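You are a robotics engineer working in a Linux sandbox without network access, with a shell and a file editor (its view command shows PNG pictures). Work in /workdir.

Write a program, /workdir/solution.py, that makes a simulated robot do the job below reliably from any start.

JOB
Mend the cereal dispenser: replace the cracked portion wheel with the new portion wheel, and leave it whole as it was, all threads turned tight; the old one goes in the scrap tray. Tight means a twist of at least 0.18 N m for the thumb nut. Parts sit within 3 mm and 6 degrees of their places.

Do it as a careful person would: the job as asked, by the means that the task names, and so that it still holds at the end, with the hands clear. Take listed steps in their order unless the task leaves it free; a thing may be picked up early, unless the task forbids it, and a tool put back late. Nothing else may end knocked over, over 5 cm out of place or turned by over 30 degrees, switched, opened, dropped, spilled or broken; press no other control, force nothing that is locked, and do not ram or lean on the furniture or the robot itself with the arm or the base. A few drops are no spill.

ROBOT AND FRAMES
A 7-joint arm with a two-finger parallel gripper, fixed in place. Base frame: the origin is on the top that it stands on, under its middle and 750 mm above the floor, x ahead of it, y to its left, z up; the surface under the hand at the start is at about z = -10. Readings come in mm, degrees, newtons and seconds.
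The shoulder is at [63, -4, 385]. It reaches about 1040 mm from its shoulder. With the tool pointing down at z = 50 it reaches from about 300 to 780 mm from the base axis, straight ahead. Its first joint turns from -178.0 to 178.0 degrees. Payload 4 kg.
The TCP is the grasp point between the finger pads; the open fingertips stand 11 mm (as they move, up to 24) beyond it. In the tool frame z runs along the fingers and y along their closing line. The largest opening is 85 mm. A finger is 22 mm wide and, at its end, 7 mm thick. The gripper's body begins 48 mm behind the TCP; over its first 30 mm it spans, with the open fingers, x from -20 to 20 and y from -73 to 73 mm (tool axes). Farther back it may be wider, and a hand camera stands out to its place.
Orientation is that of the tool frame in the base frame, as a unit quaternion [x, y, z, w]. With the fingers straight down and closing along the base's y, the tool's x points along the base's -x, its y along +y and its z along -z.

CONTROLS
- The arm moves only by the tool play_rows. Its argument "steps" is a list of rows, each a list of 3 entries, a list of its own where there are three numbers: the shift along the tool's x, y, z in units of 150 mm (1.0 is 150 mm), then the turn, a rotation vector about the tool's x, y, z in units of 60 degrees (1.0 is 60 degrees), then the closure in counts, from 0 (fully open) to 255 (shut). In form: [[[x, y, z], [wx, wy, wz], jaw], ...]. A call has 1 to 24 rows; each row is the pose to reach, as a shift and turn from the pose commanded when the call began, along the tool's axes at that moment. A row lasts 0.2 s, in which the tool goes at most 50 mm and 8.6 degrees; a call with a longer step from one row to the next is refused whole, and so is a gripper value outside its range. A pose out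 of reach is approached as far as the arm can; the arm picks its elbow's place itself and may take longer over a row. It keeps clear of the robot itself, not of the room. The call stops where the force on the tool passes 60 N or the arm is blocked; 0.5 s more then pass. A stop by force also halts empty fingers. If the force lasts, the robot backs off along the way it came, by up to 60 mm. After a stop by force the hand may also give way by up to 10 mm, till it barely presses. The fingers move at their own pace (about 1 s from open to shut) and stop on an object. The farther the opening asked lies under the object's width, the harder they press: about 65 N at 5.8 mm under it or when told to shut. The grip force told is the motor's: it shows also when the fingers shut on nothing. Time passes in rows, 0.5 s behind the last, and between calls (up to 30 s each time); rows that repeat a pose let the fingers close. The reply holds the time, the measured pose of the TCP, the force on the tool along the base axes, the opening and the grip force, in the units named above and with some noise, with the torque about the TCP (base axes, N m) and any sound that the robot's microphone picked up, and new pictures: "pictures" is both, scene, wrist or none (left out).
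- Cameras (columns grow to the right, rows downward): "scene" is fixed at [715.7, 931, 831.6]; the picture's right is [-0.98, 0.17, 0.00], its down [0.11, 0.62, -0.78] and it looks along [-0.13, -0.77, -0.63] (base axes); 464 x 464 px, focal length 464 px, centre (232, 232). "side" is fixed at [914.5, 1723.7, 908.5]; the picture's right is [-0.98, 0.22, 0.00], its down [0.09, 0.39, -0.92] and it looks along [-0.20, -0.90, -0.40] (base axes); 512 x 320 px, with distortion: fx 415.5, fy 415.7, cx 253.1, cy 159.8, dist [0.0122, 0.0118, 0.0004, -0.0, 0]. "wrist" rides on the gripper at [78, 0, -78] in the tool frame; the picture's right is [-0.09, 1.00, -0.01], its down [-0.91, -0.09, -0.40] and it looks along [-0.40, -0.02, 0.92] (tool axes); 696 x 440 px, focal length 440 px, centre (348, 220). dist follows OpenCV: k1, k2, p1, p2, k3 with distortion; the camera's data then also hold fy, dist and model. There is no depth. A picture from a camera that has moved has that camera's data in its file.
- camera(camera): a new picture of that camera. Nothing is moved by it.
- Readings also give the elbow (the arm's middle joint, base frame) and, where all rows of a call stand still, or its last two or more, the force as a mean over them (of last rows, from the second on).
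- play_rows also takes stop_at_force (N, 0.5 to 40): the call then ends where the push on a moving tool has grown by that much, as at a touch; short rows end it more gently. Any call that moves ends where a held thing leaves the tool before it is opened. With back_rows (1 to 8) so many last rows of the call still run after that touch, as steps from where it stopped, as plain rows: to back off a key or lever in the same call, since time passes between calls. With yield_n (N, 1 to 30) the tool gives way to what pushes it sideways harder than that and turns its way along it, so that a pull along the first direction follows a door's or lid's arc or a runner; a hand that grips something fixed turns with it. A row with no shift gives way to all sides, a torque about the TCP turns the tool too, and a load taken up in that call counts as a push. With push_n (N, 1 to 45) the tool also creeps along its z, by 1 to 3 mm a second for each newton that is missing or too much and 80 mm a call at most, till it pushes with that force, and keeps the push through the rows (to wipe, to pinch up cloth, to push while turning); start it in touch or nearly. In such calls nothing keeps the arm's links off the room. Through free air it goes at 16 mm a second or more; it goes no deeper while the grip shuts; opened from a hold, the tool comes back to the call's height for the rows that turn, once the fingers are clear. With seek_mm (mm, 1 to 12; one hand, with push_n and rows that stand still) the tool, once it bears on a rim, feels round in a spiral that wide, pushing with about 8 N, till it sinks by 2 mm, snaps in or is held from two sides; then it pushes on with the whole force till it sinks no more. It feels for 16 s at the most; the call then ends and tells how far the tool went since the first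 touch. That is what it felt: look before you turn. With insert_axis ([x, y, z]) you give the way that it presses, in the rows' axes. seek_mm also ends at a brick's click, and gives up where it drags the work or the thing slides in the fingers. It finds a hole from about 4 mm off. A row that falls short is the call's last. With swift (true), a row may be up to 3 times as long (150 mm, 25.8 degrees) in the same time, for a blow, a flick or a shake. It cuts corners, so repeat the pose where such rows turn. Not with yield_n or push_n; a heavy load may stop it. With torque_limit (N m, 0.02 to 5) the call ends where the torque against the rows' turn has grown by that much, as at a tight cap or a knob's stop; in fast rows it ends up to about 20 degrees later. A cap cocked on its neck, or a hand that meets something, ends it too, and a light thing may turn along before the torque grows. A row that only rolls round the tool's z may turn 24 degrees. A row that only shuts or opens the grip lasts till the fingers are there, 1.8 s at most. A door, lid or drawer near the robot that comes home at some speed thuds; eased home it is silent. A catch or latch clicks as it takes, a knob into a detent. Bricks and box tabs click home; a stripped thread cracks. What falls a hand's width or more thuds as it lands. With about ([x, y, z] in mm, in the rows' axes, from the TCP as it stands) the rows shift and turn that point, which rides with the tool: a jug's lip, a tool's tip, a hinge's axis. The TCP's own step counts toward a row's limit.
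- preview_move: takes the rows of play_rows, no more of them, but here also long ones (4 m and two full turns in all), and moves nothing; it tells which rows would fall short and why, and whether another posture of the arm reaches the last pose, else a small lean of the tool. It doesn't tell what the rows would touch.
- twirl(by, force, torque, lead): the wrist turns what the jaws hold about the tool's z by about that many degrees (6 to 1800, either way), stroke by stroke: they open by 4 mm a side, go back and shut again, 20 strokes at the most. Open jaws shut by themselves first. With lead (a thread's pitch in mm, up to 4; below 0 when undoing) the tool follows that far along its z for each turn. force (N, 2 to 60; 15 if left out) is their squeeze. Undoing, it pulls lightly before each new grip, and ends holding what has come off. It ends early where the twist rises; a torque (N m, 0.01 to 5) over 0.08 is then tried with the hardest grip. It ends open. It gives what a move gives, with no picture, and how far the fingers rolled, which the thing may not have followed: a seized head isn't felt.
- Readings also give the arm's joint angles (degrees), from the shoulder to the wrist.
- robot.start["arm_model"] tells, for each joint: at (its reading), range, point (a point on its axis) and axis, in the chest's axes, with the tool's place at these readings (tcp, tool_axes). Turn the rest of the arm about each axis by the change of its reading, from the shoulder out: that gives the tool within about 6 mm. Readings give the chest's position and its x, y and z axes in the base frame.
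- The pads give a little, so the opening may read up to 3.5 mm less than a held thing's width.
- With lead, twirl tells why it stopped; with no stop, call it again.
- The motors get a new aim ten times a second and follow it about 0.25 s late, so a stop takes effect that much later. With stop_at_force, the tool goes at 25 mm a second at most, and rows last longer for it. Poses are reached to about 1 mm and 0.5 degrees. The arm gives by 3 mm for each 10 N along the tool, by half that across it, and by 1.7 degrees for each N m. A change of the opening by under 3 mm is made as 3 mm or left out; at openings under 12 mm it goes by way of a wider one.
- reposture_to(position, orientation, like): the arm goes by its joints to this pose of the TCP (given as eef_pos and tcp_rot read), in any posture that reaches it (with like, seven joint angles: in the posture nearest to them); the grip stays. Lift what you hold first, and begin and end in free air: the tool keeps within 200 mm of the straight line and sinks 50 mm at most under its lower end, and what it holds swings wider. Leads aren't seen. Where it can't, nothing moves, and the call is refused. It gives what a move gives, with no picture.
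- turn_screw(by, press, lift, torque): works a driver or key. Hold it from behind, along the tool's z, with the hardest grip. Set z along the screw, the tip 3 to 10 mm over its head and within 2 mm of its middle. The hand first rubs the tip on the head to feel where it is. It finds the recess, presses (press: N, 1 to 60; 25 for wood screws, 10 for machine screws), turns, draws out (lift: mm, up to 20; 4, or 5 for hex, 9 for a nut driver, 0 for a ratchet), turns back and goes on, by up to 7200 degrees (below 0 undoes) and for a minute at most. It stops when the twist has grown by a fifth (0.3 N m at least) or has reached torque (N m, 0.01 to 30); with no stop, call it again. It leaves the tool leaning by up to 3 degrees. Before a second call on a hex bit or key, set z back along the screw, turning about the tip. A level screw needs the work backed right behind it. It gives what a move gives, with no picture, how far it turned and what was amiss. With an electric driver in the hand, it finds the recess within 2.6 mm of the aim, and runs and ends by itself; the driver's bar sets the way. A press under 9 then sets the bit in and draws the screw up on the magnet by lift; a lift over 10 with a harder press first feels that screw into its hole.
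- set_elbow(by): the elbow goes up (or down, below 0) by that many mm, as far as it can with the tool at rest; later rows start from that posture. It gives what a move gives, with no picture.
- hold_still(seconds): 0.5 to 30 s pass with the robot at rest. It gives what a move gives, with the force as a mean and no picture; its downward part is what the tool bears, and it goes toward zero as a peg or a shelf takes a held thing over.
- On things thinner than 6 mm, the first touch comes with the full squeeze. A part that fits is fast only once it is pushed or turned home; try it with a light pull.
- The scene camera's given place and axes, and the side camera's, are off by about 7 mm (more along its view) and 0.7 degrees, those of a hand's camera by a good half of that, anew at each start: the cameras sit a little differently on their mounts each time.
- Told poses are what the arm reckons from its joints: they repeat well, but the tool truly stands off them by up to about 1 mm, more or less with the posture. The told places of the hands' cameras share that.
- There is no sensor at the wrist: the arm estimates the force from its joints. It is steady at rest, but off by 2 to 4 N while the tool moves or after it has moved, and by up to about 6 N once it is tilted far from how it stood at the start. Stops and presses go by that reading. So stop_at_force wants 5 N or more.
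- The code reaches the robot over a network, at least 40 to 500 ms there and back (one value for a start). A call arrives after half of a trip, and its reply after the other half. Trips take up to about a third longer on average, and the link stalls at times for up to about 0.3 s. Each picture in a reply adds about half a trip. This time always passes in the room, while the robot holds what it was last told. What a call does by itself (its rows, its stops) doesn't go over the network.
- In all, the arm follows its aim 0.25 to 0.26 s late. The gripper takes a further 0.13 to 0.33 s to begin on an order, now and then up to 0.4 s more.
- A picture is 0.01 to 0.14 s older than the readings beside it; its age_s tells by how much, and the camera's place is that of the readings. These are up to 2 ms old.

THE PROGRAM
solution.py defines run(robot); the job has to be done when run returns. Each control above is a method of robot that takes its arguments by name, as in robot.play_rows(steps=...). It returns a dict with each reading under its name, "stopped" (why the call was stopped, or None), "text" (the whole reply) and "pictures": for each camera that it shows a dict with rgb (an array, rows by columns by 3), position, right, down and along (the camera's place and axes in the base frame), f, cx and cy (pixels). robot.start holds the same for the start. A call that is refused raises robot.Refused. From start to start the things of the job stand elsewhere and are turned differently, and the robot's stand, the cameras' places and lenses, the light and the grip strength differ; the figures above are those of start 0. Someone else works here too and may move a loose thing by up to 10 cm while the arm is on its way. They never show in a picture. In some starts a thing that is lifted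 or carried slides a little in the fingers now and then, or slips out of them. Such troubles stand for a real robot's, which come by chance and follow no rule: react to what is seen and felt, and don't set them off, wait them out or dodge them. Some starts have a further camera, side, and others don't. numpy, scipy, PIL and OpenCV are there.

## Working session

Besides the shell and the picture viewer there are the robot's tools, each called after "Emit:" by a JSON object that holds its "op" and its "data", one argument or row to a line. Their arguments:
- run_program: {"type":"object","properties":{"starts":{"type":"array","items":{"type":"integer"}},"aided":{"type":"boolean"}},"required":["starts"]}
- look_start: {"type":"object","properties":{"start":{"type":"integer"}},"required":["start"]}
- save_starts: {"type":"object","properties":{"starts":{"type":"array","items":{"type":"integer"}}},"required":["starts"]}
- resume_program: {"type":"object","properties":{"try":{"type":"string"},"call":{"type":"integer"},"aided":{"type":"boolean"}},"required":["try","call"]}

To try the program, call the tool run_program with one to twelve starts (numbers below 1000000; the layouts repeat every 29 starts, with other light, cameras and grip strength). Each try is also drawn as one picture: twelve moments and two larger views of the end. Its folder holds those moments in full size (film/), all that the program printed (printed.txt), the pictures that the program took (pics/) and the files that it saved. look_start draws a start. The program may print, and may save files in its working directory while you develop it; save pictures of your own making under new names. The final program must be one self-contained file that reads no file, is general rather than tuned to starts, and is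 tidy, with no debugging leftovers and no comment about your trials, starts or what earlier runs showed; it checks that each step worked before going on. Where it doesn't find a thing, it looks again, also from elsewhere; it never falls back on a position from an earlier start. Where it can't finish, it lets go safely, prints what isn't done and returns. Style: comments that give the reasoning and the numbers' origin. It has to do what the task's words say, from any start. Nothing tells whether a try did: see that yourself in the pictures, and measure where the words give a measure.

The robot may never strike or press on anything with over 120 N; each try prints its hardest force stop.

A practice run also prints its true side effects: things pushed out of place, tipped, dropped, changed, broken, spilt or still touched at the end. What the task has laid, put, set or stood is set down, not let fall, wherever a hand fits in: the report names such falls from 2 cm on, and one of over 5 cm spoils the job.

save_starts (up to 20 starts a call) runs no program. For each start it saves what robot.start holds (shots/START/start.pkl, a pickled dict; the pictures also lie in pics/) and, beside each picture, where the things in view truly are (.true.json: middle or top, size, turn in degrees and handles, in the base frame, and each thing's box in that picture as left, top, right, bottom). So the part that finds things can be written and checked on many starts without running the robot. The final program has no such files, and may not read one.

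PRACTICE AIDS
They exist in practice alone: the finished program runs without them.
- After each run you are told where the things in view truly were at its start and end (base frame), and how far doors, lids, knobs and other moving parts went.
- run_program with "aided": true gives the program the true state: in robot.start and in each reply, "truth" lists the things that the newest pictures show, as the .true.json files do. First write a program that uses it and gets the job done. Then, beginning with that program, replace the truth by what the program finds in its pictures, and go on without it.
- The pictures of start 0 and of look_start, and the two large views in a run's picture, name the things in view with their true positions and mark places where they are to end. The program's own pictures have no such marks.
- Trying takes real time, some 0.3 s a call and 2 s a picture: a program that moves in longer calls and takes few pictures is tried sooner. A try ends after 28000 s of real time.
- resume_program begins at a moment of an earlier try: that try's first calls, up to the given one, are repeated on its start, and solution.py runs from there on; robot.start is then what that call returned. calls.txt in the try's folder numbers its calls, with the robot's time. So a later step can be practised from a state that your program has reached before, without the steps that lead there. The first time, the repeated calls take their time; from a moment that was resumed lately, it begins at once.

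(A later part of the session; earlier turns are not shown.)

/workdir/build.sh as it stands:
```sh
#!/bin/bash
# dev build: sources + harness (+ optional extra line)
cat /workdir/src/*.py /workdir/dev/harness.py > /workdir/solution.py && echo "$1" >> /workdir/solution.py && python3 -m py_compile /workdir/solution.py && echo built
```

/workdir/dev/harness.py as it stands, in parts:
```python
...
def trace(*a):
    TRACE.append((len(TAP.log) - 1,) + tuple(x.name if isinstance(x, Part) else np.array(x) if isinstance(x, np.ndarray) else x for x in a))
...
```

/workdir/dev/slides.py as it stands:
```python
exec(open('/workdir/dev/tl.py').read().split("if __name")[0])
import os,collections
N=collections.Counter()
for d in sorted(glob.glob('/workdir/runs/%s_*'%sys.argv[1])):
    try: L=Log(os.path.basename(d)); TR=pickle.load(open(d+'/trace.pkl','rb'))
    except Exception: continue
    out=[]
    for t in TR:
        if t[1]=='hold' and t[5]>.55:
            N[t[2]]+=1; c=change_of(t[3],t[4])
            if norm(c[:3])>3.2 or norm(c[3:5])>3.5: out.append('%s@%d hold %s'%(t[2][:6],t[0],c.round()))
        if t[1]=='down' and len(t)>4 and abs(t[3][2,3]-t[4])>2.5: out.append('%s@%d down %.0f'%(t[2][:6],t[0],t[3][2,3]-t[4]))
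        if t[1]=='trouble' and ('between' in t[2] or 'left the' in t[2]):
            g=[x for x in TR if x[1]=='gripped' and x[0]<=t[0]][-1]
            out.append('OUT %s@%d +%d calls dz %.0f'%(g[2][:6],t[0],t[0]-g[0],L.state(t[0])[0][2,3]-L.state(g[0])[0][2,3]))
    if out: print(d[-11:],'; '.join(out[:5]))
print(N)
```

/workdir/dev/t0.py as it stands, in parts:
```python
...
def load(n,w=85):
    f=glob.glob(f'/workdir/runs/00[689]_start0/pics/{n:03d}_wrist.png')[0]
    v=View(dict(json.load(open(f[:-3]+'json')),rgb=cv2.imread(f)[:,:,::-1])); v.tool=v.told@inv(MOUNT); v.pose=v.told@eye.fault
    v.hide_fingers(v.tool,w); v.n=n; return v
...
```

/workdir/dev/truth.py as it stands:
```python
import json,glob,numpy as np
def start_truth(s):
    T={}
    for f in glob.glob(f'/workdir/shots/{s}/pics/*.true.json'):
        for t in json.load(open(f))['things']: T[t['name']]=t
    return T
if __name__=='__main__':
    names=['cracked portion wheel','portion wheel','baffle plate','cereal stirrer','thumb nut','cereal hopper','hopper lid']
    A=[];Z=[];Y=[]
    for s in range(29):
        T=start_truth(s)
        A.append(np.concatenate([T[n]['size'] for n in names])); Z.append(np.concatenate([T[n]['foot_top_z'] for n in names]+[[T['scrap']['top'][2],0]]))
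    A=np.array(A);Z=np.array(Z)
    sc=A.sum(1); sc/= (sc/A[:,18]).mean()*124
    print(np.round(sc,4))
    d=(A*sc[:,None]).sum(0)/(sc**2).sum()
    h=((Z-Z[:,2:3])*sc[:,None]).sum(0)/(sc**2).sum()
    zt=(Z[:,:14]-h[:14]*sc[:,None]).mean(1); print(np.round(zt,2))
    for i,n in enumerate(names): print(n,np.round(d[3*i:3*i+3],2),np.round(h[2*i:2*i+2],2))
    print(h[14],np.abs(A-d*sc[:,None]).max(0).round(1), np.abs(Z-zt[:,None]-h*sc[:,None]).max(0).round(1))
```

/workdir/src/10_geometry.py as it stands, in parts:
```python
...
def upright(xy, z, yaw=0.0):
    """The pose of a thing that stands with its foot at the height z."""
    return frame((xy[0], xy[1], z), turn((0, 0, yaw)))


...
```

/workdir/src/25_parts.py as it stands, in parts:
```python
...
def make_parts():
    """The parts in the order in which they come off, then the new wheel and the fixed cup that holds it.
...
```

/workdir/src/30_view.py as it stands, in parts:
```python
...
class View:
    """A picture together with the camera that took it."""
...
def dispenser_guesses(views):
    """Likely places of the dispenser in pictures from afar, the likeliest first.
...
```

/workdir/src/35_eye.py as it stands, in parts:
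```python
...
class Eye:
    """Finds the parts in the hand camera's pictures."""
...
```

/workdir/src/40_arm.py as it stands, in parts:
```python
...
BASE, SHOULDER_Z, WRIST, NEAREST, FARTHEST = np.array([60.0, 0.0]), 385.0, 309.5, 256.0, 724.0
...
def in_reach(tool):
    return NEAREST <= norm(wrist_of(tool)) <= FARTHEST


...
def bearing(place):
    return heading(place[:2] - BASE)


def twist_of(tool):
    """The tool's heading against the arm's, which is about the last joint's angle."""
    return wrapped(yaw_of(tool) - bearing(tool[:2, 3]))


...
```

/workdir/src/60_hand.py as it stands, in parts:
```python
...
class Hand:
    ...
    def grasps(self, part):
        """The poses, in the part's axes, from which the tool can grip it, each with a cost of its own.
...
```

Emit:
{"op": "run_program", "data": {
  "starts": [85,86,87,88,89,90,91,92,93,94,95,96]
}}

```text
start 85: the program ran to its end; ended at 685 s after 354 calls; force stops 0; side effects: none; picture: runs/031_start85/film.png
truly, at the start (base frame, mm): portion wheel middle [472.0, 248.0, 23.0], turned 123.0 degrees; baffle plate middle [286.0, 310.0, 119.0], turned 7.0 degrees; cereal stirrer middle [296.0, 303.0, 144.0], turned 7.0 degrees; cereal hopper middle [287.0, 302.0, 166.0], turned 7.0 degrees; hopper lid middle [287.0, 302.0, 228.0], turned 7.0 degrees; thumb nut middle [287.0, 302.0, 161.0], turned 7.0 degrees; cracked portion wheel middle [287.0, 302.0, 109.0], turned 7.0 degrees; scrap top [680.0, 358.0, 2.0], turned 7.0 degrees
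truly, at the end (base frame, mm): portion wheel middle [287.0, 302.0, 109.0], turned 127.0 degrees; baffle plate middle [286.0, 310.0, 119.0], turned 7.0 degrees; cereal stirrer middle [297.0, 303.0, 144.0], turned 7.0 degrees; cereal hopper middle [286.0, 302.0, 166.0], turned 7.0 degrees; hopper lid middle [287.0, 302.0, 228.0], turned -34.0 degrees; thumb nut middle [287.0, 302.0, 161.0], turned 33.0 degrees; cracked portion wheel middle [680.0, 361.0, 27.0], turned 20.0 degrees; scrap top [680.0, 358.0, 2.0], turned 7.0 degrees; scrap tray middle [680.0, 358.0, 14.0], turned 7.0 degrees; cross divider middle [868.0, 387.0, 23.0], turned -17.0 degrees; cross divider middle [883.0, 435.0, 23.0], turned -17.0 degrees; handle board middle [897.0, 484.0, 64.0], turned -17.0 degrees; divider rest middle [883.0, 435.0, 7.0], turned -17.0 degrees; toppings sign middle [998.0, 283.0, 18.0], turned -7.0 degrees
the lid is not between the fingers; trying again
The dispenser is mended.
real 637 s, cpu 20, calls 354

start 86: the program ran to its end; ended at 697 s after 332 calls; force stops 0; side effects: none; picture: runs/031_start86/film.png
truly, at the start (base frame, mm): portion wheel middle [297.0, 168.0, 22.0], turned -25.0 degrees; baffle plate middle [390.0, 328.0, 116.0], turned -121.0 degrees; cereal stirrer middle [379.0, 323.0, 140.0], turned -121.0 degrees; cereal hopper middle [383.0, 332.0, 161.0], turned -121.0 degrees; hopper lid middle [383.0, 332.0, 221.0], turned -121.0 degrees; thumb nut middle [383.0, 332.0, 157.0], turned -121.0 degrees; cracked portion wheel middle [383.0, 332.0, 106.0], turned -121.0 degrees; scrap top [439.0, 71.0, 2.0], turned -142.0 degrees; scrap tray middle [439.0, 71.0, 13.0], turned -142.0 degrees
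truly, at the end (base frame, mm): portion wheel middle [384.0, 332.0, 106.0], turned -60.0 degrees; baffle plate middle [391.0, 328.0, 116.0], turned -120.0 degrees; cereal stirrer middle [379.0, 323.0, 140.0], turned -120.0 degrees; cereal hopper middle [384.0, 332.0, 161.0], turned -121.0 degrees; hopper lid middle [384.0, 332.0, 221.0], turned -121.0 degrees; thumb nut middle [383.0, 332.0, 157.0], turned -176.0 degrees; cracked portion wheel middle [439.0, 71.0, 26.0], turned 111.0 degrees; scrap top [439.0, 71.0, 2.0], turned -142.0 degrees; scrap tray middle [439.0, 71.0, 13.0], turned -142.0 degrees
The dispenser is mended.
real 666 s, cpu 16, calls 332

start 87: the program ran to its end; ended at 685 s after 330 calls; force stops 0; side effects: none; picture: runs/031_start87/film.png
truly, at the start (base frame, mm): portion wheel middle [403.0, 82.0, 15.0], turned 101.0 degrees; baffle plate middle [559.0, 138.0, 109.0], turned -143.0 degrees; cereal stirrer middle [547.0, 139.0, 133.0], turned -143.0 degrees; cereal hopper middle [555.0, 144.0, 155.0], turned -143.0 degrees; hopper lid middle [555.0, 144.0, 215.0], turned -143.0 degrees; thumb nut middle [555.0, 144.0, 150.0], turned -143.0 degrees; cracked portion wheel middle [555.0, 144.0, 99.0], turned -143.0 degrees; scrap top [311.0, -68.0, -5.0], turned -161.0 degrees
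truly, at the end (base frame, mm): portion wheel middle [555.0, 144.0, 99.0], turned 35.0 degrees; baffle plate middle [559.0, 138.0, 109.0], turned -143.0 degrees; cereal stirrer middle [547.0, 139.0, 133.0], turned -143.0 degrees; cereal hopper middle [555.0, 145.0, 155.0], turned -151.0 degrees; hopper lid middle [555.0, 144.0, 215.0], turned -143.0 degrees; thumb nut middle [555.0, 144.0, 150.0], turned 117.0 degrees; cracked portion wheel middle [313.0, -66.0, 19.0], turned 52.0 degrees; scrap top [311.0, -68.0, -5.0], turned -161.0 degrees; scrap tray middle [311.0, -68.0, 7.0], turned -161.0 degrees; handle board middle [141.0, -329.0, 67.0], turned -159.0 degrees; cross divider middle [101.0, -220.0, 20.0], turned -159.0 degrees; cross divider middle [121.0, -275.0, 20.0], turned -159.0 degrees; divider rest middle [121.0, -275.0, 2.0], turned -159.0 degrees
The dispenser is mended.
real 681 s, cpu 16, calls 330

start 88: the program ran to its end; ended at 729 s after 336 calls; force stops 0; side effects: none; picture: runs/031_start88/film.png
truly, at the start (base frame, mm): portion wheel middle [615.0, 293.0, 22.0], turned -159.0 degrees; baffle plate middle [457.0, 166.0, 115.0], turned -2.0 degrees; cereal stirrer middle [466.0, 158.0, 139.0], turned -2.0 degrees; cereal hopper middle [456.0, 158.0, 160.0], turned -2.0 degrees; hopper lid middle [456.0, 158.0, 220.0], turned -2.0 degrees; thumb nut middle [456.0, 158.0, 156.0], turned -2.0 degrees; cracked portion wheel middle [456.0, 158.0, 105.0], turned -2.0 degrees; scrap top [760.0, 134.0, 2.0], turned -11.0 degrees; leaflet middle [208.0, 413.0, 123.0], turned -5.0 degrees
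truly, at the end (base frame, mm): portion wheel middle [457.0, 158.0, 105.0], turned 177.0 degrees; baffle plate middle [458.0, 166.0, 115.0], turned -2.0 degrees; cereal stirrer middle [466.0, 158.0, 139.0], turned -2.0 degrees; cereal hopper middle [458.0, 158.0, 160.0], turned -1.0 degrees; hopper lid middle [458.0, 158.0, 220.0], turned -2.0 degrees; thumb nut middle [456.0, 158.0, 156.0], turned 178.0 degrees; cracked portion wheel middle [760.0, 135.0, 26.0], turned -29.0 degrees; scrap top [760.0, 134.0, 2.0], turned -11.0 degrees; scrap tray middle [760.0, 134.0, 13.0], turned -11.0 degrees
The dispenser is mended.
real 696 s, cpu 19, calls 336

start 89: the program ran to its end; ended at 616 s after 322 calls; force stops 0; side effects: none; picture: runs/031_start89/film.png
truly, at the start (base frame, mm): portion wheel middle [289.0, 136.0, 19.0], turned -141.0 degrees; baffle plate middle [432.0, 274.0, 123.0], turned -131.0 degrees; cereal stirrer middle [418.0, 272.0, 150.0], turned -131.0 degrees; cereal hopper middle [425.0, 280.0, 173.0], turned -131.0 degrees; hopper lid middle [425.0, 280.0, 240.0], turned -131.0 degrees; thumb nut middle [425.0, 280.0, 169.0], turned -131.0 degrees; cracked portion wheel middle [425.0, 280.0, 112.0], turned -131.0 degrees; scrap top [424.0, -64.0, -4.0], turned -131.0 degrees
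truly, at the end (base frame, mm): portion wheel middle [426.0, 280.0, 112.0], turned 169.0 degrees; baffle plate middle [433.0, 275.0, 123.0], turned -131.0 degrees; cereal stirrer middle [418.0, 272.0, 150.0], turned -131.0 degrees; cereal hopper middle [426.0, 280.0, 173.0], turned -132.0 degrees; hopper lid middle [426.0, 279.0, 240.0], turned -130.0 degrees; thumb nut middle [425.0, 280.0, 169.0], turned -83.0 degrees; cracked portion wheel middle [425.0, -65.0, 23.0], turned 150.0 degrees; scrap top [424.0, -64.0, -4.0], turned -131.0 degrees; scrap tray middle [424.0, -64.0, 7.0], turned -131.0 degrees; handle board middle [105.0, -287.0, 68.0], turned -123.0 degrees
The dispenser is mended.
real 571 s, cpu 14, calls 322

start 90: the program ran to its end; ended at 716 s after 332 calls; force stops 0; side effects: none; picture: runs/031_start90/film.png
truly, at the start (base frame, mm): portion wheel middle [455.0, 97.0, 21.0], turned 118.0 degrees; baffle plate middle [512.0, 258.0, 116.0], turned -124.0 degrees; cereal stirrer middle [500.0, 255.0, 141.0], turned -124.0 degrees; cereal hopper middle [506.0, 263.0, 162.0], turned -124.0 degrees; hopper lid middle [506.0, 263.0, 223.0], turned -124.0 degrees; thumb nut middle [506.0, 263.0, 158.0], turned -124.0 degrees; cracked portion wheel middle [506.0, 263.0, 106.0], turned -124.0 degrees; scrap top [355.0, -95.0, 0.0], turned -134.0 degrees
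truly, at the end (base frame, mm): portion wheel middle [506.0, 263.0, 106.0], turned 116.0 degrees; baffle plate middle [513.0, 258.0, 116.0], turned -123.0 degrees; cereal stirrer middle [500.0, 255.0, 141.0], turned -125.0 degrees; cereal hopper middle [506.0, 263.0, 162.0], turned -123.0 degrees; hopper lid middle [506.0, 263.0, 223.0], turned -124.0 degrees; thumb nut middle [506.0, 263.0, 158.0], turned 67.0 degrees; cracked portion wheel middle [354.0, -96.0, 25.0], turned 99.0 degrees; scrap top [355.0, -95.0, 0.0], turned -134.0 degrees; handle board middle [282.0, -303.0, 65.0], turned -100.0 degrees; cross divider middle [231.0, -294.0, 23.0], turned -100.0 degrees; scrap tray middle [355.0, -95.0, 12.0], turned -134.0 degrees; divider rest middle [231.0, -294.0, 6.0], turned -100.0 degrees; cross divider middle [179.0, -285.0, 23.0], turned -100.0 degrees; toppings sign middle [95.0, -249.0, 19.0], turned -160.0 degrees
The dispenser is mended.
real 675 s, cpu 16, calls 332

start 91: the program ran to its end; ended at 704 s after 322 calls; force stops 0; side effects: none; picture: runs/031_start91/film.png
truly, at the start (base frame, mm): portion wheel middle [504.0, 258.0, 21.0], turned -121.0 degrees; baffle plate middle [658.0, 309.0, 121.0], turned -135.0 degrees; cereal stirrer middle [645.0, 307.0, 146.0], turned -135.0 degrees; cereal hopper middle [652.0, 315.0, 169.0], turned -135.0 degrees; hopper lid middle [652.0, 315.0, 233.0], turned -135.0 degrees; thumb nut middle [652.0, 315.0, 165.0], turned -135.0 degrees; cracked portion wheel middle [652.0, 315.0, 111.0], turned -135.0 degrees; scrap top [552.0, -53.0, -1.0], turned -159.0 degrees
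truly, at the end (base frame, mm): portion wheel middle [652.0, 314.0, 111.0], turned -135.0 degrees; baffle plate middle [658.0, 309.0, 121.0], turned -135.0 degrees; cereal stirrer middle [645.0, 308.0, 146.0], turned -134.0 degrees; cereal hopper middle [653.0, 315.0, 169.0], turned -136.0 degrees; hopper lid middle [653.0, 315.0, 233.0], turned -135.0 degrees; thumb nut middle [652.0, 315.0, 165.0], turned 55.0 degrees; cracked portion wheel middle [554.0, -52.0, 25.0], turned -129.0 degrees; scrap top [552.0, -53.0, -1.0], turned -159.0 degrees; scrap tray middle [552.0, -53.0, 10.0], turned -159.0 degrees
The dispenser is mended.
real 669 s, cpu 16, calls 322

start 92: the program ran to its end; ended at 650 s after 309 calls; force stops 0; side effects: none; picture: runs/031_start92/film.png
truly, at the start (base frame, mm): portion wheel middle [500.0, 223.0, 24.0], turned 9.0 degrees; baffle plate middle [330.0, 259.0, 117.0], turned 11.0 degrees; cereal stirrer middle [341.0, 253.0, 142.0], turned 11.0 degrees; cereal hopper middle [332.0, 251.0, 163.0], turned 11.0 degrees; hopper lid middle [332.0, 251.0, 223.0], turned 11.0 degrees; thumb nut middle [332.0, 251.0, 159.0], turned 11.0 degrees; cracked portion wheel middle [332.0, 251.0, 108.0], turned 11.0 degrees; scrap top [588.0, 436.0, 3.0], turned 0.0 degrees
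truly, at the end (base frame, mm): portion wheel middle [332.0, 251.0, 108.0], turned 11.0 degrees; baffle plate middle [330.0, 258.0, 117.0], turned 11.0 degrees; cereal stirrer middle [341.0, 253.0, 142.0], turned 11.0 degrees; cereal hopper middle [332.0, 251.0, 163.0], turned 13.0 degrees; hopper lid middle [332.0, 251.0, 223.0], turned 11.0 degrees; thumb nut middle [332.0, 251.0, 159.0], turned 1.0 degrees; cracked portion wheel middle [587.0, 437.0, 28.0], turned 10.0 degrees; scrap top [588.0, 436.0, 3.0], turned 0.0 degrees; scrap tray middle [588.0, 436.0, 14.0], turned 0.0 degrees
The dispenser is mended.
real 611 s, cpu 16, calls 309

start 93: the program ran to its end; ended at 657 s after 333 calls; force stops 0; side effects: none; picture: runs/031_start93/film.png
truly, at the start (base frame, mm): portion wheel middle [434.0, 166.0, 26.0], turned -161.0 degrees; baffle plate middle [431.0, 339.0, 130.0], turned -121.0 degrees; cereal stirrer middle [418.0, 334.0, 156.0], turned -121.0 degrees; cereal hopper middle [423.0, 343.0, 180.0], turned -121.0 degrees; hopper lid middle [423.0, 343.0, 246.0], turned -121.0 degrees; thumb nut middle [423.0, 343.0, 175.0], turned -121.0 degrees; cracked portion wheel middle [423.0, 343.0, 119.0], turned -121.0 degrees; scrap top [337.0, -15.0, 3.0], turned -121.0 degrees
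truly, at the end (base frame, mm): portion wheel middle [423.0, 343.0, 119.0], turned 179.0 degrees; baffle plate middle [431.0, 339.0, 130.0], turned -121.0 degrees; cereal stirrer middle [418.0, 335.0, 156.0], turned -120.0 degrees; cereal hopper middle [424.0, 343.0, 180.0], turned -121.0 degrees; hopper lid middle [424.0, 343.0, 246.0], turned -121.0 degrees; thumb nut middle [423.0, 343.0, 175.0], turned 81.0 degrees; cracked portion wheel middle [339.0, -14.0, 30.0], turned 161.0 degrees; scrap top [337.0, -15.0, 3.0], turned -121.0 degrees; scrap tray middle [337.0, -15.0, 14.0], turned -121.0 degrees
The dispenser is mended.
real 630 s, cpu 18, calls 333

start 94: the program ran to its end; ended at 712 s after 338 calls; force stops 0; side effects: none; picture: runs/031_start94/film.png
truly, at the start (base frame, mm): portion wheel middle [504.0, 339.0, 20.0], turned -179.0 degrees; baffle plate middle [272.0, 312.0, 121.0], turned 30.0 degrees; cereal stirrer middle [285.0, 309.0, 148.0], turned 30.0 degrees; cereal hopper middle [276.0, 304.0, 171.0], turned 30.0 degrees; hopper lid middle [276.0, 304.0, 236.0], turned 30.0 degrees; thumb nut middle [276.0, 304.0, 166.0], turned 30.0 degrees; cracked portion wheel middle [276.0, 304.0, 111.0], turned 30.0 degrees; scrap top [469.0, 565.0, -2.0], turned 24.0 degrees
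truly, at the end (base frame, mm): portion wheel middle [276.0, 305.0, 111.0], turned -151.0 degrees; baffle plate middle [272.0, 313.0, 121.0], turned 30.0 degrees; cereal stirrer middle [285.0, 309.0, 148.0], turned 31.0 degrees; cereal hopper middle [276.0, 305.0, 171.0], turned 30.0 degrees; hopper lid middle [276.0, 305.0, 236.0], turned 30.0 degrees; thumb nut middle [276.0, 304.0, 166.0], turned -167.0 degrees; cracked portion wheel middle [470.0, 564.0, 25.0], turned -9.0 degrees; scrap top [469.0, 565.0, -2.0], turned 24.0 degrees; scrap tray middle [469.0, 565.0, 9.0], turned 24.0 degrees
The dispenser is mended.
real 684 s, cpu 15, calls 338

start 95: the program ran to its end; ended at 706 s after 350 calls; force stops 0; side effects: none; picture: runs/031_start95/film.png
truly, at the start (base frame, mm): portion wheel middle [289.0, 38.0, 24.0], turned -139.0 degrees; baffle plate middle [494.0, 260.0, 126.0], turned -123.0 degrees; cereal stirrer middle [481.0, 256.0, 152.0], turned -123.0 degrees; cereal hopper middle [486.0, 264.0, 176.0], turned -123.0 degrees; hopper lid middle [486.0, 264.0, 241.0], turned -123.0 degrees; thumb nut middle [486.0, 264.0, 171.0], turned -123.0 degrees; cracked portion wheel middle [486.0, 264.0, 116.0], turned -123.0 degrees; scrap top [494.0, -59.0, 2.0], turned -93.0 degrees
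truly, at the end (base frame, mm): portion wheel middle [486.0, 264.0, 116.0], turned 179.0 degrees; baffle plate middle [493.0, 259.0, 126.0], turned -123.0 degrees; cereal stirrer middle [481.0, 256.0, 152.0], turned -122.0 degrees; cereal hopper middle [486.0, 264.0, 176.0], turned -123.0 degrees; hopper lid middle [485.0, 264.0, 241.0], turned -123.0 degrees; thumb nut middle [486.0, 264.0, 171.0], turned 94.0 degrees; cracked portion wheel middle [493.0, -61.0, 28.0], turned 110.0 degrees; scrap top [495.0, -59.0, 2.0], turned -93.0 degrees; scrap tray middle [495.0, -59.0, 13.0], turned -93.0 degrees; handle board middle [222.0, -379.0, 68.0], turned -160.0 degrees; cross divider middle [186.0, -278.0, 25.0], turned -160.0 degrees; cross divider middle [204.0, -328.0, 25.0], turned -160.0 degrees; divider rest middle [204.0, -328.0, 8.0], turned -160.0 degrees
The dispenser is mended.
real 673 s, cpu 15, calls 350

start 96: the program ran to its end; ended at 675 s after 344 calls; force stops 0; side effects: none; picture: runs/031_start96/film.png
truly, at the start (base frame, mm): portion wheel middle [328.0, 49.0, 19.0], turned 46.0 degrees; baffle plate middle [470.0, 208.0, 113.0], turned -130.0 degrees; cereal stirrer middle [458.0, 206.0, 138.0], turned -130.0 degrees; cereal hopper middle [464.0, 213.0, 159.0], turned -130.0 degrees; hopper lid middle [464.0, 213.0, 220.0], turned -130.0 degrees; thumb nut middle [464.0, 213.0, 155.0], turned -130.0 degrees; cracked portion wheel middle [464.0, 213.0, 104.0], turned -130.0 degrees; scrap top [373.0, -134.0, -1.0], turned -124.0 degrees
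truly, at the end (base frame, mm): portion wheel middle [465.0, 213.0, 104.0], turned -9.0 degrees; baffle plate middle [471.0, 208.0, 113.0], turned -130.0 degrees; cereal stirrer middle [458.0, 206.0, 138.0], turned -130.0 degrees; cereal hopper middle [465.0, 213.0, 159.0], turned -133.0 degrees; hopper lid middle [465.0, 213.0, 220.0], turned -130.0 degrees; thumb nut middle [464.0, 213.0, 155.0], turned 50.0 degrees; cracked portion wheel middle [373.0, -132.0, 23.0], turned 163.0 degrees; scrap top [373.0, -134.0, -1.0], turned -124.0 degrees; scrap tray middle [373.0, -134.0, 11.0], turned -124.0 degrees; cross divider middle [144.0, -248.0, 25.0], turned 180.0 degrees
The dispenser is mended.
real 652 s, cpu 16, calls 344
```

```bash
cd /workdir && ls runs | tail -12 | tr '\n' ' ' && python3 dev/slides.py 031 && cat > dev/tight.py <<'E'
exec(open('/workdir/dev/tl.py').read().split("if __name")[0])
import os
for run in sys.argv[1:]:
  for d in sorted(glob.glob('/workdir/runs/%s_*'%run)):
    try: TR=pickle.load(open(d+'/trace.pkl','rb'))
    except Exception: continue
    t=[x for x in TR if x[1]=='tighten']; o=[(x[2][:4],x[3]) for x in TR if x[1]=='offer' and x[3]>0]
    s=[(x[2][:4],round(norm((x[4]-x[3])[:2,3]),1),round((x[4]-x[3])[2,3],1),round(x[5],2)) for x in TR if x[1]=='seated' and (norm((x[4]-x[3])[:2,3])>1.8 or x[5]<.62 or abs((x[4]-x[3])[2,3])>1.8)]
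    print(d[-11:],len(t),[round(x[2],2) for x in t[-3:]],o,s)
E
python3 dev/tight.py 031; python3 dev/tl.py 031_start85 -t | grep -B6 -A8 trouble
```

```text
031_start85 031_start86 031_start87 031_start88 031_start89 031_start90 031_start91 031_start92 031_start93 031_start94 031_start95 031_start96 031_start85 baffle@150 down 4; OUT hopper@325 +17 calls dz -60
031_start93 lid@25 down -3; thumb @114 down 4
Counter({'new wheel': 12, 'baffle plate': 12, 'stirrer': 12, 'thumb nut': 12, 'hopper': 12, 'lid': 12})
031_start85 1 [0.68] [] []
031_start86 6 [0.11, 0.18, 0.98] [] [('thum', np.float64(1.2), np.float64(-2.5), np.float64(0.89))]
031_start87 1 [0.81] [] [('thum', np.float64(1.6), np.float64(-3.5), np.float64(0.95))]
031_start88 3 [0.05, 0.19, 0.8] [] []
031_start89 5 [0.16, 0.23, 0.58] [] [('thum', np.float64(1.4), np.float64(-2.6), np.float64(0.98)), ('hopp', np.float64(2.0), np.float64(0.4), np.float64(0.87))]
031_start90 9 [0.22, 0.34, 0.68] [] [('thum', np.float64(1.8), np.float64(-3.6), np.float64(0.91))]
031_start91 7 [-0.01, 0.33, 0.7] [] [('thum', np.float64(1.5), np.float64(-3.9), np.float64(0.89))]
031_start92 7 [0.23, 0.48, 0.99] [] []
031_start93 1 [0.59] [] [('new ', np.float64(3.3), np.float64(5.4), np.float64(0.42)), ('thum', np.float64(1.6), np.float64(-0.2), np.float64(0.5)), ('thum', np.float64(1.7), np.float64(-4.1), np.float64(0.89))]
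031_start94 1 [0.64] [] []
031_start95 7 [0.07, 0.28, 0.76] [] []
031_start96 10 [0.09, 0.3, 0.66] [] [('thum', np.float64(1.0), np.float64(-2.6), np.float64(0.88))]
    304 hover hopper 1.81 1.2
    308 gripped hopper (476.5 418.8 -1.6 y-9.9 t0.0)
    312 hold hopper (286.9 301.0 142.2 y-0.2 t0.2) (286.6 301.1 142.1 y-0.2 t0.3) 0.999
    314 offer hopper 0 0.65 (286.3 300.8 114.1 y-0.2 t0.2)
    319 seated hopper (286.5 300.9 113.5 y0.0 t0.0) (285.8 301.2 114.0 y0.0 t0.2) 0.673
    321 hover lid 0.398 0.961
    325 trouble the lid is not between the fingers
    338 hover lid 0.464 0.923
    342 gripped lid (328.5 151.6 -1.7 y-0.0 t0.0)
    345 hold lid (285.7 300.5 238.8 y0.0 t0.4) (285.8 300.4 238.8 y0.0 t0.6) 0.911
    347 offer lid 0 0.272 (286.6 301.5 211.9 y0.0 t0.2)
    352 seated lid (286.5 300.9 211.7 y0.0 t0.0) (286.4 300.9 211.7 y0.0 t1.4) 0.846
```

```bash
cd /workdir && cat > dev/maxt.py <<'E'
import glob,pickle,numpy as np
v=[]
for d in sorted(glob.glob('/workdir/runs/0*')):
    try: TR=pickle.load(open(d+'/trace.pkl','rb'))
    except Exception: continue
    t=[x[2] for x in TR if x[1]=='tighten']
    if t: v.append((round(max(t),2),d[-11:]))
v.sort(); print(len(v),v[:5],v[-8:])
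E
python3 dev/maxt.py; grep -il "crack[s ]" runs/*/printed.txt | head -3; grep -h -i "sound\|heard" runs/*/printed.txt | sed 's/\[[0-9]*\]//; s/[0-9.]\+/N/g' | sort | uniq -c | sort -rn | head; ls shots | wc -l; ls shots | tr '\n' ' '
```

```text
63 [(0.32, '019_start39'), (0.56, '028_start61'), (0.58, '030_start76'), (0.58, '031_start89'), (0.59, '023_start39')] [(1.01, '023_start40'), (1.01, '023_start45'), (1.02, '026_start64'), (1.11, '030_start74'), (1.17, '026_start72'), (1.23, '023_start37'), (1.23, '024_start47'), (1.31, '024_start51')]
      4     heard: thud
29
0 1 10 11 12 13 14 15 16 17 18 19 2 20 21 22 23 24 25 26 27 28 3 4 5 6 7 8 9 
```

Emit:
{"op": "save_starts", "data": {
  "starts": [5001,5002,5003,5004,5005,5006,5007,5008,5009,5010,5011,5012,5013,5014,5015,5016,5017,5018,5019,5020]
}}

```text
shots/5001: start.pkl, pics/000_scene.true.json, pics/000_wrist.true.json, pics/000_side.true.json
shots/5002: start.pkl, pics/000_scene.true.json, pics/000_wrist.true.json, pics/000_side.true.json
shots/5003: start.pkl, pics/000_scene.true.json, pics/000_wrist.true.json, pics/000_side.true.json
shots/5004: start.pkl, pics/000_scene.true.json, pics/000_wrist.true.json, pics/000_side.true.json
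shots/5005: start.pkl, pics/000_scene.true.json, pics/000_wrist.true.json, pics/000_side.true.json
shots/5006: start.pkl, pics/000_scene.true.json, pics/000_wrist.true.json, pics/000_side.true.json
shots/5007: start.pkl, pics/000_scene.true.json, pics/000_wrist.true.json, pics/000_side.true.json
shots/5008: start.pkl, pics/000_scene.true.json, pics/000_wrist.true.json, pics/000_side.true.json
shots/5009: start.pkl, pics/000_scene.true.json, pics/000_wrist.true.json, pics/000_side.true.json
shots/5010: start.pkl, pics/000_scene.true.json, pics/000_wrist.true.json, pics/000_side.true.json
shots/5011: start.pkl, pics/000_scene.true.json, pics/000_wrist.true.json, pics/000_side.true.json
shots/5012: start.pkl, pics/000_scene.true.json, pics/000_wrist.true.json, pics/000_side.true.json
shots/5013: start.pkl, pics/000_scene.true.json, pics/000_wrist.true.json, pics/000_side.true.json
shots/5014: start.pkl, pics/000_scene.true.json, pics/000_wrist.true.json, pics/000_side.true.json
shots/5015: start.pkl, pics/000_scene.true.json, pics/000_wrist.true.json, pics/000_side.true.json
shots/5016: start.pkl, pics/000_scene.true.json, pics/000_wrist.true.json, pics/000_side.true.json
shots/5017: start.pkl, pics/000_scene.true.json, pics/000_wrist.true.json, pics/000_side.true.json
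shots/5018: start.pkl, pics/000_scene.true.json, pics/000_wrist.true.json, pics/000_side.true.json
shots/5019: start.pkl, pics/000_scene.true.json, pics/000_wrist.true.json, pics/000_side.true.json
shots/5020: start.pkl, pics/000_scene.true.json, pics/000_wrist.true.json, pics/000_side.true.json
```

Emit:
{"op": "save_starts", "data": {
  "starts": [5021,5022,5023,5024,5025,5026,5027,5028,5029,5030,5031,5032,5033,5034,5035,5036,5037,5038,5039,5040]
}}

```text
shots/5021: start.pkl, pics/000_scene.true.json, pics/000_wrist.true.json, pics/000_side.true.json
shots/5022: start.pkl, pics/000_scene.true.json, pics/000_wrist.true.json, pics/000_side.true.json
shots/5023: start.pkl, pics/000_scene.true.json, pics/000_wrist.true.json, pics/000_side.true.json
shots/5024: start.pkl, pics/000_scene.true.json, pics/000_wrist.true.json, pics/000_side.true.json
shots/5025: start.pkl, pics/000_scene.true.json, pics/000_wrist.true.json, pics/000_side.true.json
shots/5026: start.pkl, pics/000_scene.true.json, pics/000_wrist.true.json, pics/000_side.true.json
shots/5027: start.pkl, pics/000_scene.true.json, pics/000_wrist.true.json, pics/000_side.true.json
shots/5028: start.pkl, pics/000_scene.true.json, pics/000_wrist.true.json, pics/000_side.true.json
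shots/5029: start.pkl, pics/000_scene.true.json, pics/000_wrist.true.json, pics/000_side.true.json
shots/5030: start.pkl, pics/000_scene.true.json, pics/000_wrist.true.json, pics/000_side.true.json
shots/5031: start.pkl, pics/000_scene.true.json, pics/000_wrist.true.json, pics/000_side.true.json
shots/5032: start.pkl, pics/000_scene.true.json, pics/000_wrist.true.json, pics/000_side.true.json
shots/5033: start.pkl, pics/000_scene.true.json, pics/000_wrist.true.json, pics/000_side.true.json
shots/5034: start.pkl, pics/000_scene.true.json, pics/000_wrist.true.json, pics/000_side.true.json
shots/5035: start.pkl, pics/000_scene.true.json, pics/000_wrist.true.json, pics/000_side.true.json
shots/5036: start.pkl, pics/000_scene.true.json, pics/000_wrist.true.json, pics/000_side.true.json
shots/5037: start.pkl, pics/000_scene.true.json, pics/000_wrist.true.json, pics/000_side.true.json
shots/5038: start.pkl, pics/000_scene.true.json, pics/000_wrist.true.json, pics/000_side.true.json
shots/5039: start.pkl, pics/000_scene.true.json, pics/000_wrist.true.json, pics/000_side.true.json
shots/5040: start.pkl, pics/000_scene.true.json, pics/000_wrist.true.json, pics/000_side.true.json
```

Emit:
{"op": "save_starts", "data": {
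  "starts": [5041,5042,5043,5044,5045,5046,5047,5048,5049,5050,5051,5052,5053,5054,5055,5056,5057,5058,5059,5060]
}}

```text
shots/5041: start.pkl, pics/000_scene.true.json, pics/000_wrist.true.json, pics/000_side.true.json
shots/5042: start.pkl, pics/000_scene.true.json, pics/000_wrist.true.json, pics/000_side.true.json
shots/5043: start.pkl, pics/000_scene.true.json, pics/000_wrist.true.json, pics/000_side.true.json
shots/5044: start.pkl, pics/000_scene.true.json, pics/000_wrist.true.json, pics/000_side.true.json
shots/5045: start.pkl, pics/000_scene.true.json, pics/000_wrist.true.json, pics/000_side.true.json
shots/5046: start.pkl, pics/000_scene.true.json, pics/000_wrist.true.json, pics/000_side.true.json
shots/5047: start.pkl, pics/000_scene.true.json, pics/000_wrist.true.json, pics/000_side.true.json
shots/5048: start.pkl, pics/000_scene.true.json, pics/000_wrist.true.json, pics/000_side.true.json
shots/5049: start.pkl, pics/000_scene.true.json, pics/000_wrist.true.json, pics/000_side.true.json
shots/5050: start.pkl, pics/000_scene.true.json, pics/000_wrist.true.json, pics/000_side.true.json
shots/5051: start.pkl, pics/000_scene.true.json, pics/000_wrist.true.json, pics/000_side.true.json
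shots/5052: start.pkl, pics/000_scene.true.json, pics/000_wrist.true.json, pics/000_side.true.json
shots/5053: start.pkl, pics/000_scene.true.json, pics/000_wrist.true.json, pics/000_side.true.json
shots/5054: start.pkl, pics/000_scene.true.json, pics/000_wrist.true.json, pics/000_side.true.json
shots/5055: start.pkl, pics/000_scene.true.json, pics/000_wrist.true.json, pics/000_side.true.json
shots/5056: start.pkl, pics/000_scene.true.json, pics/000_wrist.true.json, pics/000_side.true.json
shots/5057: start.pkl, pics/000_scene.true.json, pics/000_wrist.true.json, pics/000_side.true.json
shots/5058: start.pkl, pics/000_scene.true.json, pics/000_wrist.true.json, pics/000_side.true.json
shots/5059: start.pkl, pics/000_scene.true.json, pics/000_wrist.true.json, pics/000_side.true.json
shots/5060: start.pkl, pics/000_scene.true.json, pics/000_wrist.true.json, pics/000_side.true.json
```

Emit:
{"op": "save_starts", "data": {
  "starts": [5061,5062,5063,5064,5065,5066,5067,5068,5069,5070,5071,5072,5073,5074,5075,5076,5077,5078,5079,5080]
}}

```text
shots/5061: start.pkl, pics/000_scene.true.json, pics/000_wrist.true.json, pics/000_side.true.json
shots/5062: start.pkl, pics/000_scene.true.json, pics/000_wrist.true.json, pics/000_side.true.json
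shots/5063: start.pkl, pics/000_scene.true.json, pics/000_wrist.true.json, pics/000_side.true.json
shots/5064: start.pkl, pics/000_scene.true.json, pics/000_wrist.true.json, pics/000_side.true.json
shots/5065: start.pkl, pics/000_scene.true.json, pics/000_wrist.true.json, pics/000_side.true.json
shots/5066: start.pkl, pics/000_scene.true.json, pics/000_wrist.true.json, pics/000_side.true.json
shots/5067: start.pkl, pics/000_scene.true.json, pics/000_wrist.true.json, pics/000_side.true.json
shots/5068: start.pkl, pics/000_scene.true.json, pics/000_wrist.true.json, pics/000_side.true.json
shots/5069: start.pkl, pics/000_scene.true.json, pics/000_wrist.true.json, pics/000_side.true.json
shots/5070: start.pkl, pics/000_scene.true.json, pics/000_wrist.true.json, pics/000_side.true.json
shots/5071: start.pkl, pics/000_scene.true.json, pics/000_wrist.true.json, pics/000_side.true.json
shots/5072: start.pkl, pics/000_scene.true.json, pics/000_wrist.true.json, pics/000_side.true.json
shots/5073: start.pkl, pics/000_scene.true.json, pics/000_wrist.true.json, pics/000_side.true.json
shots/5074: start.pkl, pics/000_scene.true.json, pics/000_wrist.true.json, pics/000_side.true.json
shots/5075: start.pkl, pics/000_scene.true.json, pics/000_wrist.true.json, pics/000_side.true.json
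shots/5076: start.pkl, pics/000_scene.true.json, pics/000_wrist.true.json, pics/000_side.true.json
shots/5077: start.pkl, pics/000_scene.true.json, pics/000_wrist.true.json, pics/000_side.true.json
shots/5078: start.pkl, pics/000_scene.true.json, pics/000_wrist.true.json, pics/000_side.true.json
shots/5079: start.pkl, pics/000_scene.true.json, pics/000_wrist.true.json, pics/000_side.true.json
shots/5080: start.pkl, pics/000_scene.true.json, pics/000_wrist.true.json, pics/000_side.true.json
```

Emit:
{"op": "save_starts", "data": {
  "starts": [5081,5082,5083,5084,5085,5086,5087,5088,5089,5090,5091,5092,5093,5094,5095,5096,5097,5098,5099,5100]
}}

```text
shots/5081: start.pkl, pics/000_scene.true.json, pics/000_wrist.true.json, pics/000_side.true.json
shots/5082: start.pkl, pics/000_scene.true.json, pics/000_wrist.true.json, pics/000_side.true.json
shots/5083: start.pkl, pics/000_scene.true.json, pics/000_wrist.true.json, pics/000_side.true.json
shots/5084: start.pkl, pics/000_scene.true.json, pics/000_wrist.true.json, pics/000_side.true.json
shots/5085: start.pkl, pics/000_scene.true.json, pics/000_wrist.true.json, pics/000_side.true.json
shots/5086: start.pkl, pics/000_scene.true.json, pics/000_wrist.true.json, pics/000_side.true.json
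shots/5087: start.pkl, pics/000_scene.true.json, pics/000_wrist.true.json, pics/000_side.true.json
shots/5088: start.pkl, pics/000_scene.true.json, pics/000_wrist.true.json, pics/000_side.true.json
shots/5089: start.pkl, pics/000_scene.true.json, pics/000_wrist.true.json, pics/000_side.true.json
shots/5090: start.pkl, pics/000_scene.true.json, pics/000_wrist.true.json, pics/000_side.true.json
shots/5091: start.pkl, pics/000_scene.true.json, pics/000_wrist.true.json, pics/000_side.true.json
shots/5092: start.pkl, pics/000_scene.true.json, pics/000_wrist.true.json, pics/000_side.true.json
shots/5093: start.pkl, pics/000_scene.true.json, pics/000_wrist.true.json, pics/000_side.true.json
shots/5094: start.pkl, pics/000_scene.true.json, pics/000_wrist.true.json, pics/000_side.true.json
shots/5095: start.pkl, pics/000_scene.true.json, pics/000_wrist.true.json, pics/000_side.true.json
shots/5096: start.pkl, pics/000_scene.true.json, pics/000_wrist.true.json, pics/000_side.true.json
shots/5097: start.pkl, pics/000_scene.true.json, pics/000_wrist.true.json, pics/000_side.true.json
shots/5098: start.pkl, pics/000_scene.true.json, pics/000_wrist.true.json, pics/000_side.true.json
shots/5099: start.pkl, pics/000_scene.true.json, pics/000_wrist.true.json, pics/000_side.true.json
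shots/5100: start.pkl, pics/000_scene.true.json, pics/000_wrist.true.json, pics/000_side.true.json
```

```bash
cd /workdir && cat dev/all.py | head -50; python3 -c "
import json;print(json.dumps(json.load(open('shots/5001/pics/000_scene.true.json')))[:900])"
```

```text
import glob,sys,pickle,json
sys.path.insert(0,'/workdir/dev')
from truth import start_truth
for _f in sorted(glob.glob('/workdir/src/*.py')):
    exec(compile(open(_f).read(),_f,'exec'))
np.set_printoptions(suppress=True,precision=2,linewidth=170)
class Log:
    """calls of a run; .views[i] for camera calls"""
    def __init__(s,d):
        s.d=glob.glob(f'/workdir/runs/{d}')[0]; s.log=pickle.load(open(s.d+'/log.pkl','rb'))
        s.start=int(s.d.split('start')[-1].split('_')[0])
        files=sorted([f for f in glob.glob(s.d+'/pics/*_wrist.png')],key=lambda f:int(f.split('/')[-1].split('_')[0]))
        s.idx=[i for i,(n,kw,r) in enumerate(s.log) if 'wrist' in r['pictures']]
        s.files=dict(zip(s.idx[::-1],files[::-1]))
    def state(s,i):
        while 'eef_pos' not in s.log[i][2]: i-=1
        r=s.log[i][2]; return frame(r['eef_pos'],Rotation.from_quat(r['tcp_rot']).as_matrix()),r['width']
    def truth(s,i): return {t['name']:t for t in s.log[i][2].get('truth',[])}
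    def view(s,i,fault=np.eye(4)):
        v=View(dict(s.log[i][2]['pictures']['wrist'],rgb=cv2.imread(s.files[i])[:,:,::-1])); v.tool,w=s.state(i)
        v.pose=v.told@fault; v.hide_fingers(v.tool,w); v.n=i; return v
def overlay(v,ms=(),text='',sc=1,gain=4):
    im=np.ascontiguousarray(255*np.clip(v.rgb[:,:,::-1]/255,0,1)**.75); im[v.open<1]=im[v.open<1]*(1,.7,1)
    im=cv2.resize(im.astype(np.uint8),None,fx=sc,fy=sc,interpolation=cv2.INTER_AREA if sc<1 else cv2.INTER_CUBIC)
    for part,pose,scale in ms:
        m=Match(v,part,pose,scale,6); r=m.misses(pose,scale); uv=v.pixels(carried(pose,m.points*scale))
        for p,n,e in zip(uv,m.normal,r):
            q=p-n*e*(gain if abs(e)<1.6 else 1)
            cv2.line(im,tuple(np.int32(((p+.5)*sc-.5)*16)),tuple(np.int32(((q+.5)*sc-.5)*16)),(0,255,0) if abs(e)<1.6 else (255,255,0),1,cv2.LINE_AA,4)
    cv2.putText(im,text,(5,15),0,.5,(0,255,255)); return im
def sheet(ims,cols,name='/workdir/v/m.png'):
    ims=list(ims)
    while len(ims)%cols: ims.append(ims[0]*0)
    cv2.imwrite(name,np.vstack([np.hstack(ims[i:i+cols]) for i in range(0,len(ims),cols)]))
TRUE_S=None
def trace(*a): pass
{"time_s": 0.0, "things": [{"name": "portion wheel", "centre": [224.0, 444.0, 19.0], "size": [108.0, 96.0, 52.0], "yaw": -116.0, "tilt": 0, "foot_top_z": [-7.0, 45.0], "box": [276, 221, 301, 247]}, {"name": "baffle plate", "centre": [198.0, 632.0, 119.0], "size": [134.0, 151.0, 20.0], "yaw": -85.0, "tilt": 0, "foot_top_z": [109.0, 129.0], "box": [237, 237, 283, 267]}, {"name": "cereal stirrer", "centre": [190.0, 621.0, 145.0], "size": [68.0, 78.0, 20.0], "yaw": -85.0, "tilt": 0, "foot_top_z": [135.0, 155.0], "box": [246, 242, 268, 254]}, {"name": "cereal hopper", "centre": [189.0, 631.0, 168.0], "size": [128.0, 128.0, 110.0], "yaw": -85.0, "tilt":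 0, "foot_top_z": [113.0, 223.0], "box": [239, 229, 284, 266]}, {"name": "hopper lid", "centre": [189.0, 631.0, 232.0], "size": [132.0, 132.0, 34.0], "yaw": -85.0, "tilt": 0, "foot_top_z": [215.0, 249.0], "box": [238, 206, 285, 240]}, {"name": "
```

```bash
cd /workdir && cat dev/truth.py | head -20; cat > dev/t_starts.py <<'E'
exec(open('/workdir/dev/all.py').read())
import os
rows=[]
for s in sorted(map(int,os.listdir('/workdir/shots'))):
    T={}
    for f in glob.glob(f'/workdir/shots/{s}/pics/*.true.json'):
        T.update({t['name']:t for t in json.load(open(f))['things']})
    st=pickle.load(open(f'/workdir/shots/{s}/start.pkl','rb'))
    lid=T['hopper lid']; w=T['portion wheel']; nut=T['thumb nut']; z=w['foot_top_z'][0]; sc=(lid['foot_top_z'][1]-z)/256
    ax=np.array(lid['centre'][:2])
    def rank(names):
        g=dispenser_guesses([View(st['pictures'][n]) for n in names]); d=[norm(x-ax) for x in g]
        return next((i for i,x in enumerate(d) if x<100),9)
    rgb=st['pictures']['wrist']['rgb'].astype(float); med=np.median(rgb.reshape(-1,3),0)
    g=rgb.mean(-1); grain=np.median(np.abs(g-cv2.GaussianBlur(g,(0,0),2)))*1.48
    rows.append((s,z,sc,w['tilt'],(nut['foot_top_z'][0]-z)-sc*162.3,norm(ax-BASE),norm(np.array(w['centre'][:2])-BASE),rank(['scene','side'] if 'side' in st['pictures'] else ['scene']),rank(['scene']),*med,grain,len(st['pictures'])))
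R=np.array(rows); np.save('/workdir/dev/starts.npy',R)
for i,n in enumerate('s z scale tilt nutup axis wheel rank rank1 r g b grain cams'.split()):
    if i: o=np.argsort(R[:,i]); print(n,[(int(R[j,0]),round(R[j,i],3)) for j in o[:3]],'..',[(int(R[j,0]),round(R[j,i],3)) for j in o[-4:]])
E
python3 dev/t_starts.py | sed 's/np.float64//g'
```

```text
import json,glob,numpy as np
def start_truth(s):
    T={}
    for f in glob.glob(f'/workdir/shots/{s}/pics/*.true.json'):
        for t in json.load(open(f))['things']: T[t['name']]=t
    return T
if __name__=='__main__':
    names=['cracked portion wheel','portion wheel','baffle plate','cereal stirrer','thumb nut','cereal hopper','hopper lid']
    A=[];Z=[];Y=[]
    for s in range(29):
        T=start_truth(s)
        A.append(np.concatenate([T[n]['size'] for n in names])); Z.append(np.concatenate([T[n]['foot_top_z'] for n in names]+[[T['scrap']['top'][2],0]]))
    A=np.array(A);Z=np.array(Z)
    sc=A.sum(1); sc/= (sc/A[:,18]).mean()*124
    print(np.round(sc,4))
    d=(A*sc[:,None]).sum(0)/(sc**2).sum()
    h=((Z-Z[:,2:3])*sc[:,None]).sum(0)/(sc**2).sum()
    zt=(Z[:,:14]-h[:14]*sc[:,None]).mean(1); print(np.round(zt,2))
    for i,n in enumerate(names): print(n,np.round(d[3*i:3*i+3],2),np.round(h[2*i:2*i+2],2))
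    print(h[14],np.abs(A-d*sc[:,None]).max(0).round(1), np.abs(Z-zt[:,None]-h*sc[:,None]).max(0).round(1))Traceback (most recent call last):
  File "/workdir/dev/t_starts.py", line 9, in <module>
    lid=T['hopper lid']; w=T['portion wheel']; nut=T['thumb nut']; z=w['foot_top_z'][0]; sc=(lid['foot_top_z'][1]-z)/256
                                                   ~^^^^^^^^^^^^^
KeyError: 'thumb nut'
```

```bash
cd /workdir && sed -i "s/nut=T\['thumb nut'\]/nut=T.get('thumb nut')/; s/(nut\['foot_top_z'\]\[0\]-z)-sc\*162.3/((nut['foot_top_z'][0]-z)-sc*162.3 if nut else 0)/" dev/t_starts.py && sed -i "s/    st=pickle/    if 'portion wheel' not in T: print('no wheel',s); continue\n    st=pickle/" dev/t_starts.py && python3 dev/t_starts.py | sed 's/np.float64//g'
```

```text
z [(0, (-10.0)), (23, (-10.0)), (5017, (-10.0))] .. [(5004, (0.0)), (5062, (0.0)), (16, (0.0)), (5091, (0.0))]
scale [(1, (0.926)), (18, (0.926)), (20, (0.926))] .. [(5023, (1.035)), (5052, (1.035)), (6, (1.035)), (5081, (1.035))]
tilt [(0, (0.0)), (1, (0.0)), (2, (0.0))] .. [(5097, (0.0)), (5098, (0.0)), (5099, (0.0)), (5100, (0.0))]
nutup [(9, (-0.79)), (5026, (-0.79)), (5084, (-0.79))] .. [(5006, (0.746)), (5064, (0.746)), (18, (0.746)), (5093, (0.746))]
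axis [(5, (370.115)), (5022, (370.115)), (5080, (370.115))] .. [(5039, (683.852)), (5068, (683.852)), (22, (683.852)), (5097, (683.852))]
wheel [(8, (232.131)), (5025, (232.131)), (5083, (232.131))] .. [(5018, (627.594)), (5047, (627.594)), (1, (627.594)), (5076, (627.594))]
rank [(0, (0.0)), (1, (0.0)), (2, (0.0))] .. [(5097, (0.0)), (5098, (0.0)), (5099, (0.0)), (5100, (0.0))]
rank1 [(0, (0.0)), (1, (0.0)), (2, (0.0))] .. [(5097, (0.0)), (5100, (0.0)), (5062, (1.0)), (16, (9.0))]
r [(5080, (88.0)), (5088, (89.0)), (13, (96.0))] .. [(5049, (176.0)), (5042, (191.0)), (5025, (192.0)), (5008, (194.0))]
g [(13, (76.0)), (5098, (83.0)), (5088, (89.0))] .. [(5049, (176.0)), (5025, (177.0)), (5035, (180.0)), (5042, (192.0))]
b [(13, (74.0)), (5057, (76.0)), (5014, (82.0))] .. [(5089, (173.0)), (5035, (173.0)), (28, (174.0)), (5049, (177.0))]
grain [(5011, (0.786)), (5053, (0.8)), (13, (0.825))] .. [(23, (2.738)), (21, (2.755)), (5078, (2.777)), (5046, (2.812))]
cams [(0, (3.0)), (1, (3.0)), (2, (3.0))] .. [(5097, (3.0)), (5098, (3.0)), (5099, (3.0)), (5100, (3.0))]
```

```bash
cd /workdir && cat > dev/t_reach.py <<'E'
exec(open('/workdir/dev/all.py').read())
R=[]
for s in range(29):
    T=start_truth(s); p=lambda n:np.array(T[n].get('centre',T[n].get('top'))[:2])
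    a,w,t=p('hopper lid'),p('portion wheel'),p('scrap')
    R.append((norm(a-BASE),norm(w-BASE),norm(t-BASE),bearing(a),bearing(w),bearing(t),norm(a-w),norm(a-t),norm(w-t),norm(a-p('leaflet')) if 'leaflet' in T else 400))
R=np.array(R)
for i,n in enumerate('r_ax r_w r_t b_ax b_w b_t ax-w ax-t w-t ax-leaf'.split()): v=np.sort(R[:,i]).round(); print(n,v[:4],v[-4:])
class H(Hand):
    def __init__(s): s.eye=Eye()
h=H()
for part in make_parts()[:7]:
    out=[]
    for z,up in ((-5,70),(-5+part.seat,max(70,part.entry+25))):
        ok=[r for r in range(100,950,5) if any(in_reach(upright((60+r,0),z)@g) and in_reach(upright((60+r,0),z+up)@g) and abs(twist_of(upright((60+r,0),z)@g))<135 for g,_ in h.grasps(part))]
        out.append((ok[0],ok[-1]))
    print(part.name,out)
E
python3 dev/t_reach.py; ./build.sh
```

```text
r_ax [370. 373. 378. 413.] [631. 644. 671. 684.]
r_w [232. 254. 267. 272.] [539. 559. 607. 628.]
r_t [260. 263. 264. 277.] [696. 697. 713. 716.]
b_ax [-40. -30.  -6.  10.] [53. 55. 68. 78.]
b_w [-57. -24. -23. -14.] [38. 39. 56. 70.]
b_t [-86. -81. -40. -31.] [40. 43. 54. 69.]
ax-w [139. 159. 162. 164.] [231. 234. 248. 300.]
ax-t [169. 242. 247. 267.] [401. 403. 407. 420.]
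w-t [171. 172. 176. 176.] [275. 277. 315. 327.]
ax-leaf [383. 387. 400. 400.] [400. 400. 400. 400.]
lid [(145, 835), (100, 795)]
hopper [(130, 845), (100, 825)]
thumb nut [(150, 820), (130, 805)]
stirrer [(145, 835), (130, 820)]
baffle plate [(145, 830), (140, 825)]
cracked wheel [(145, 835), (140, 820)]
new wheel [(145, 835), (140, 820)]
built
```

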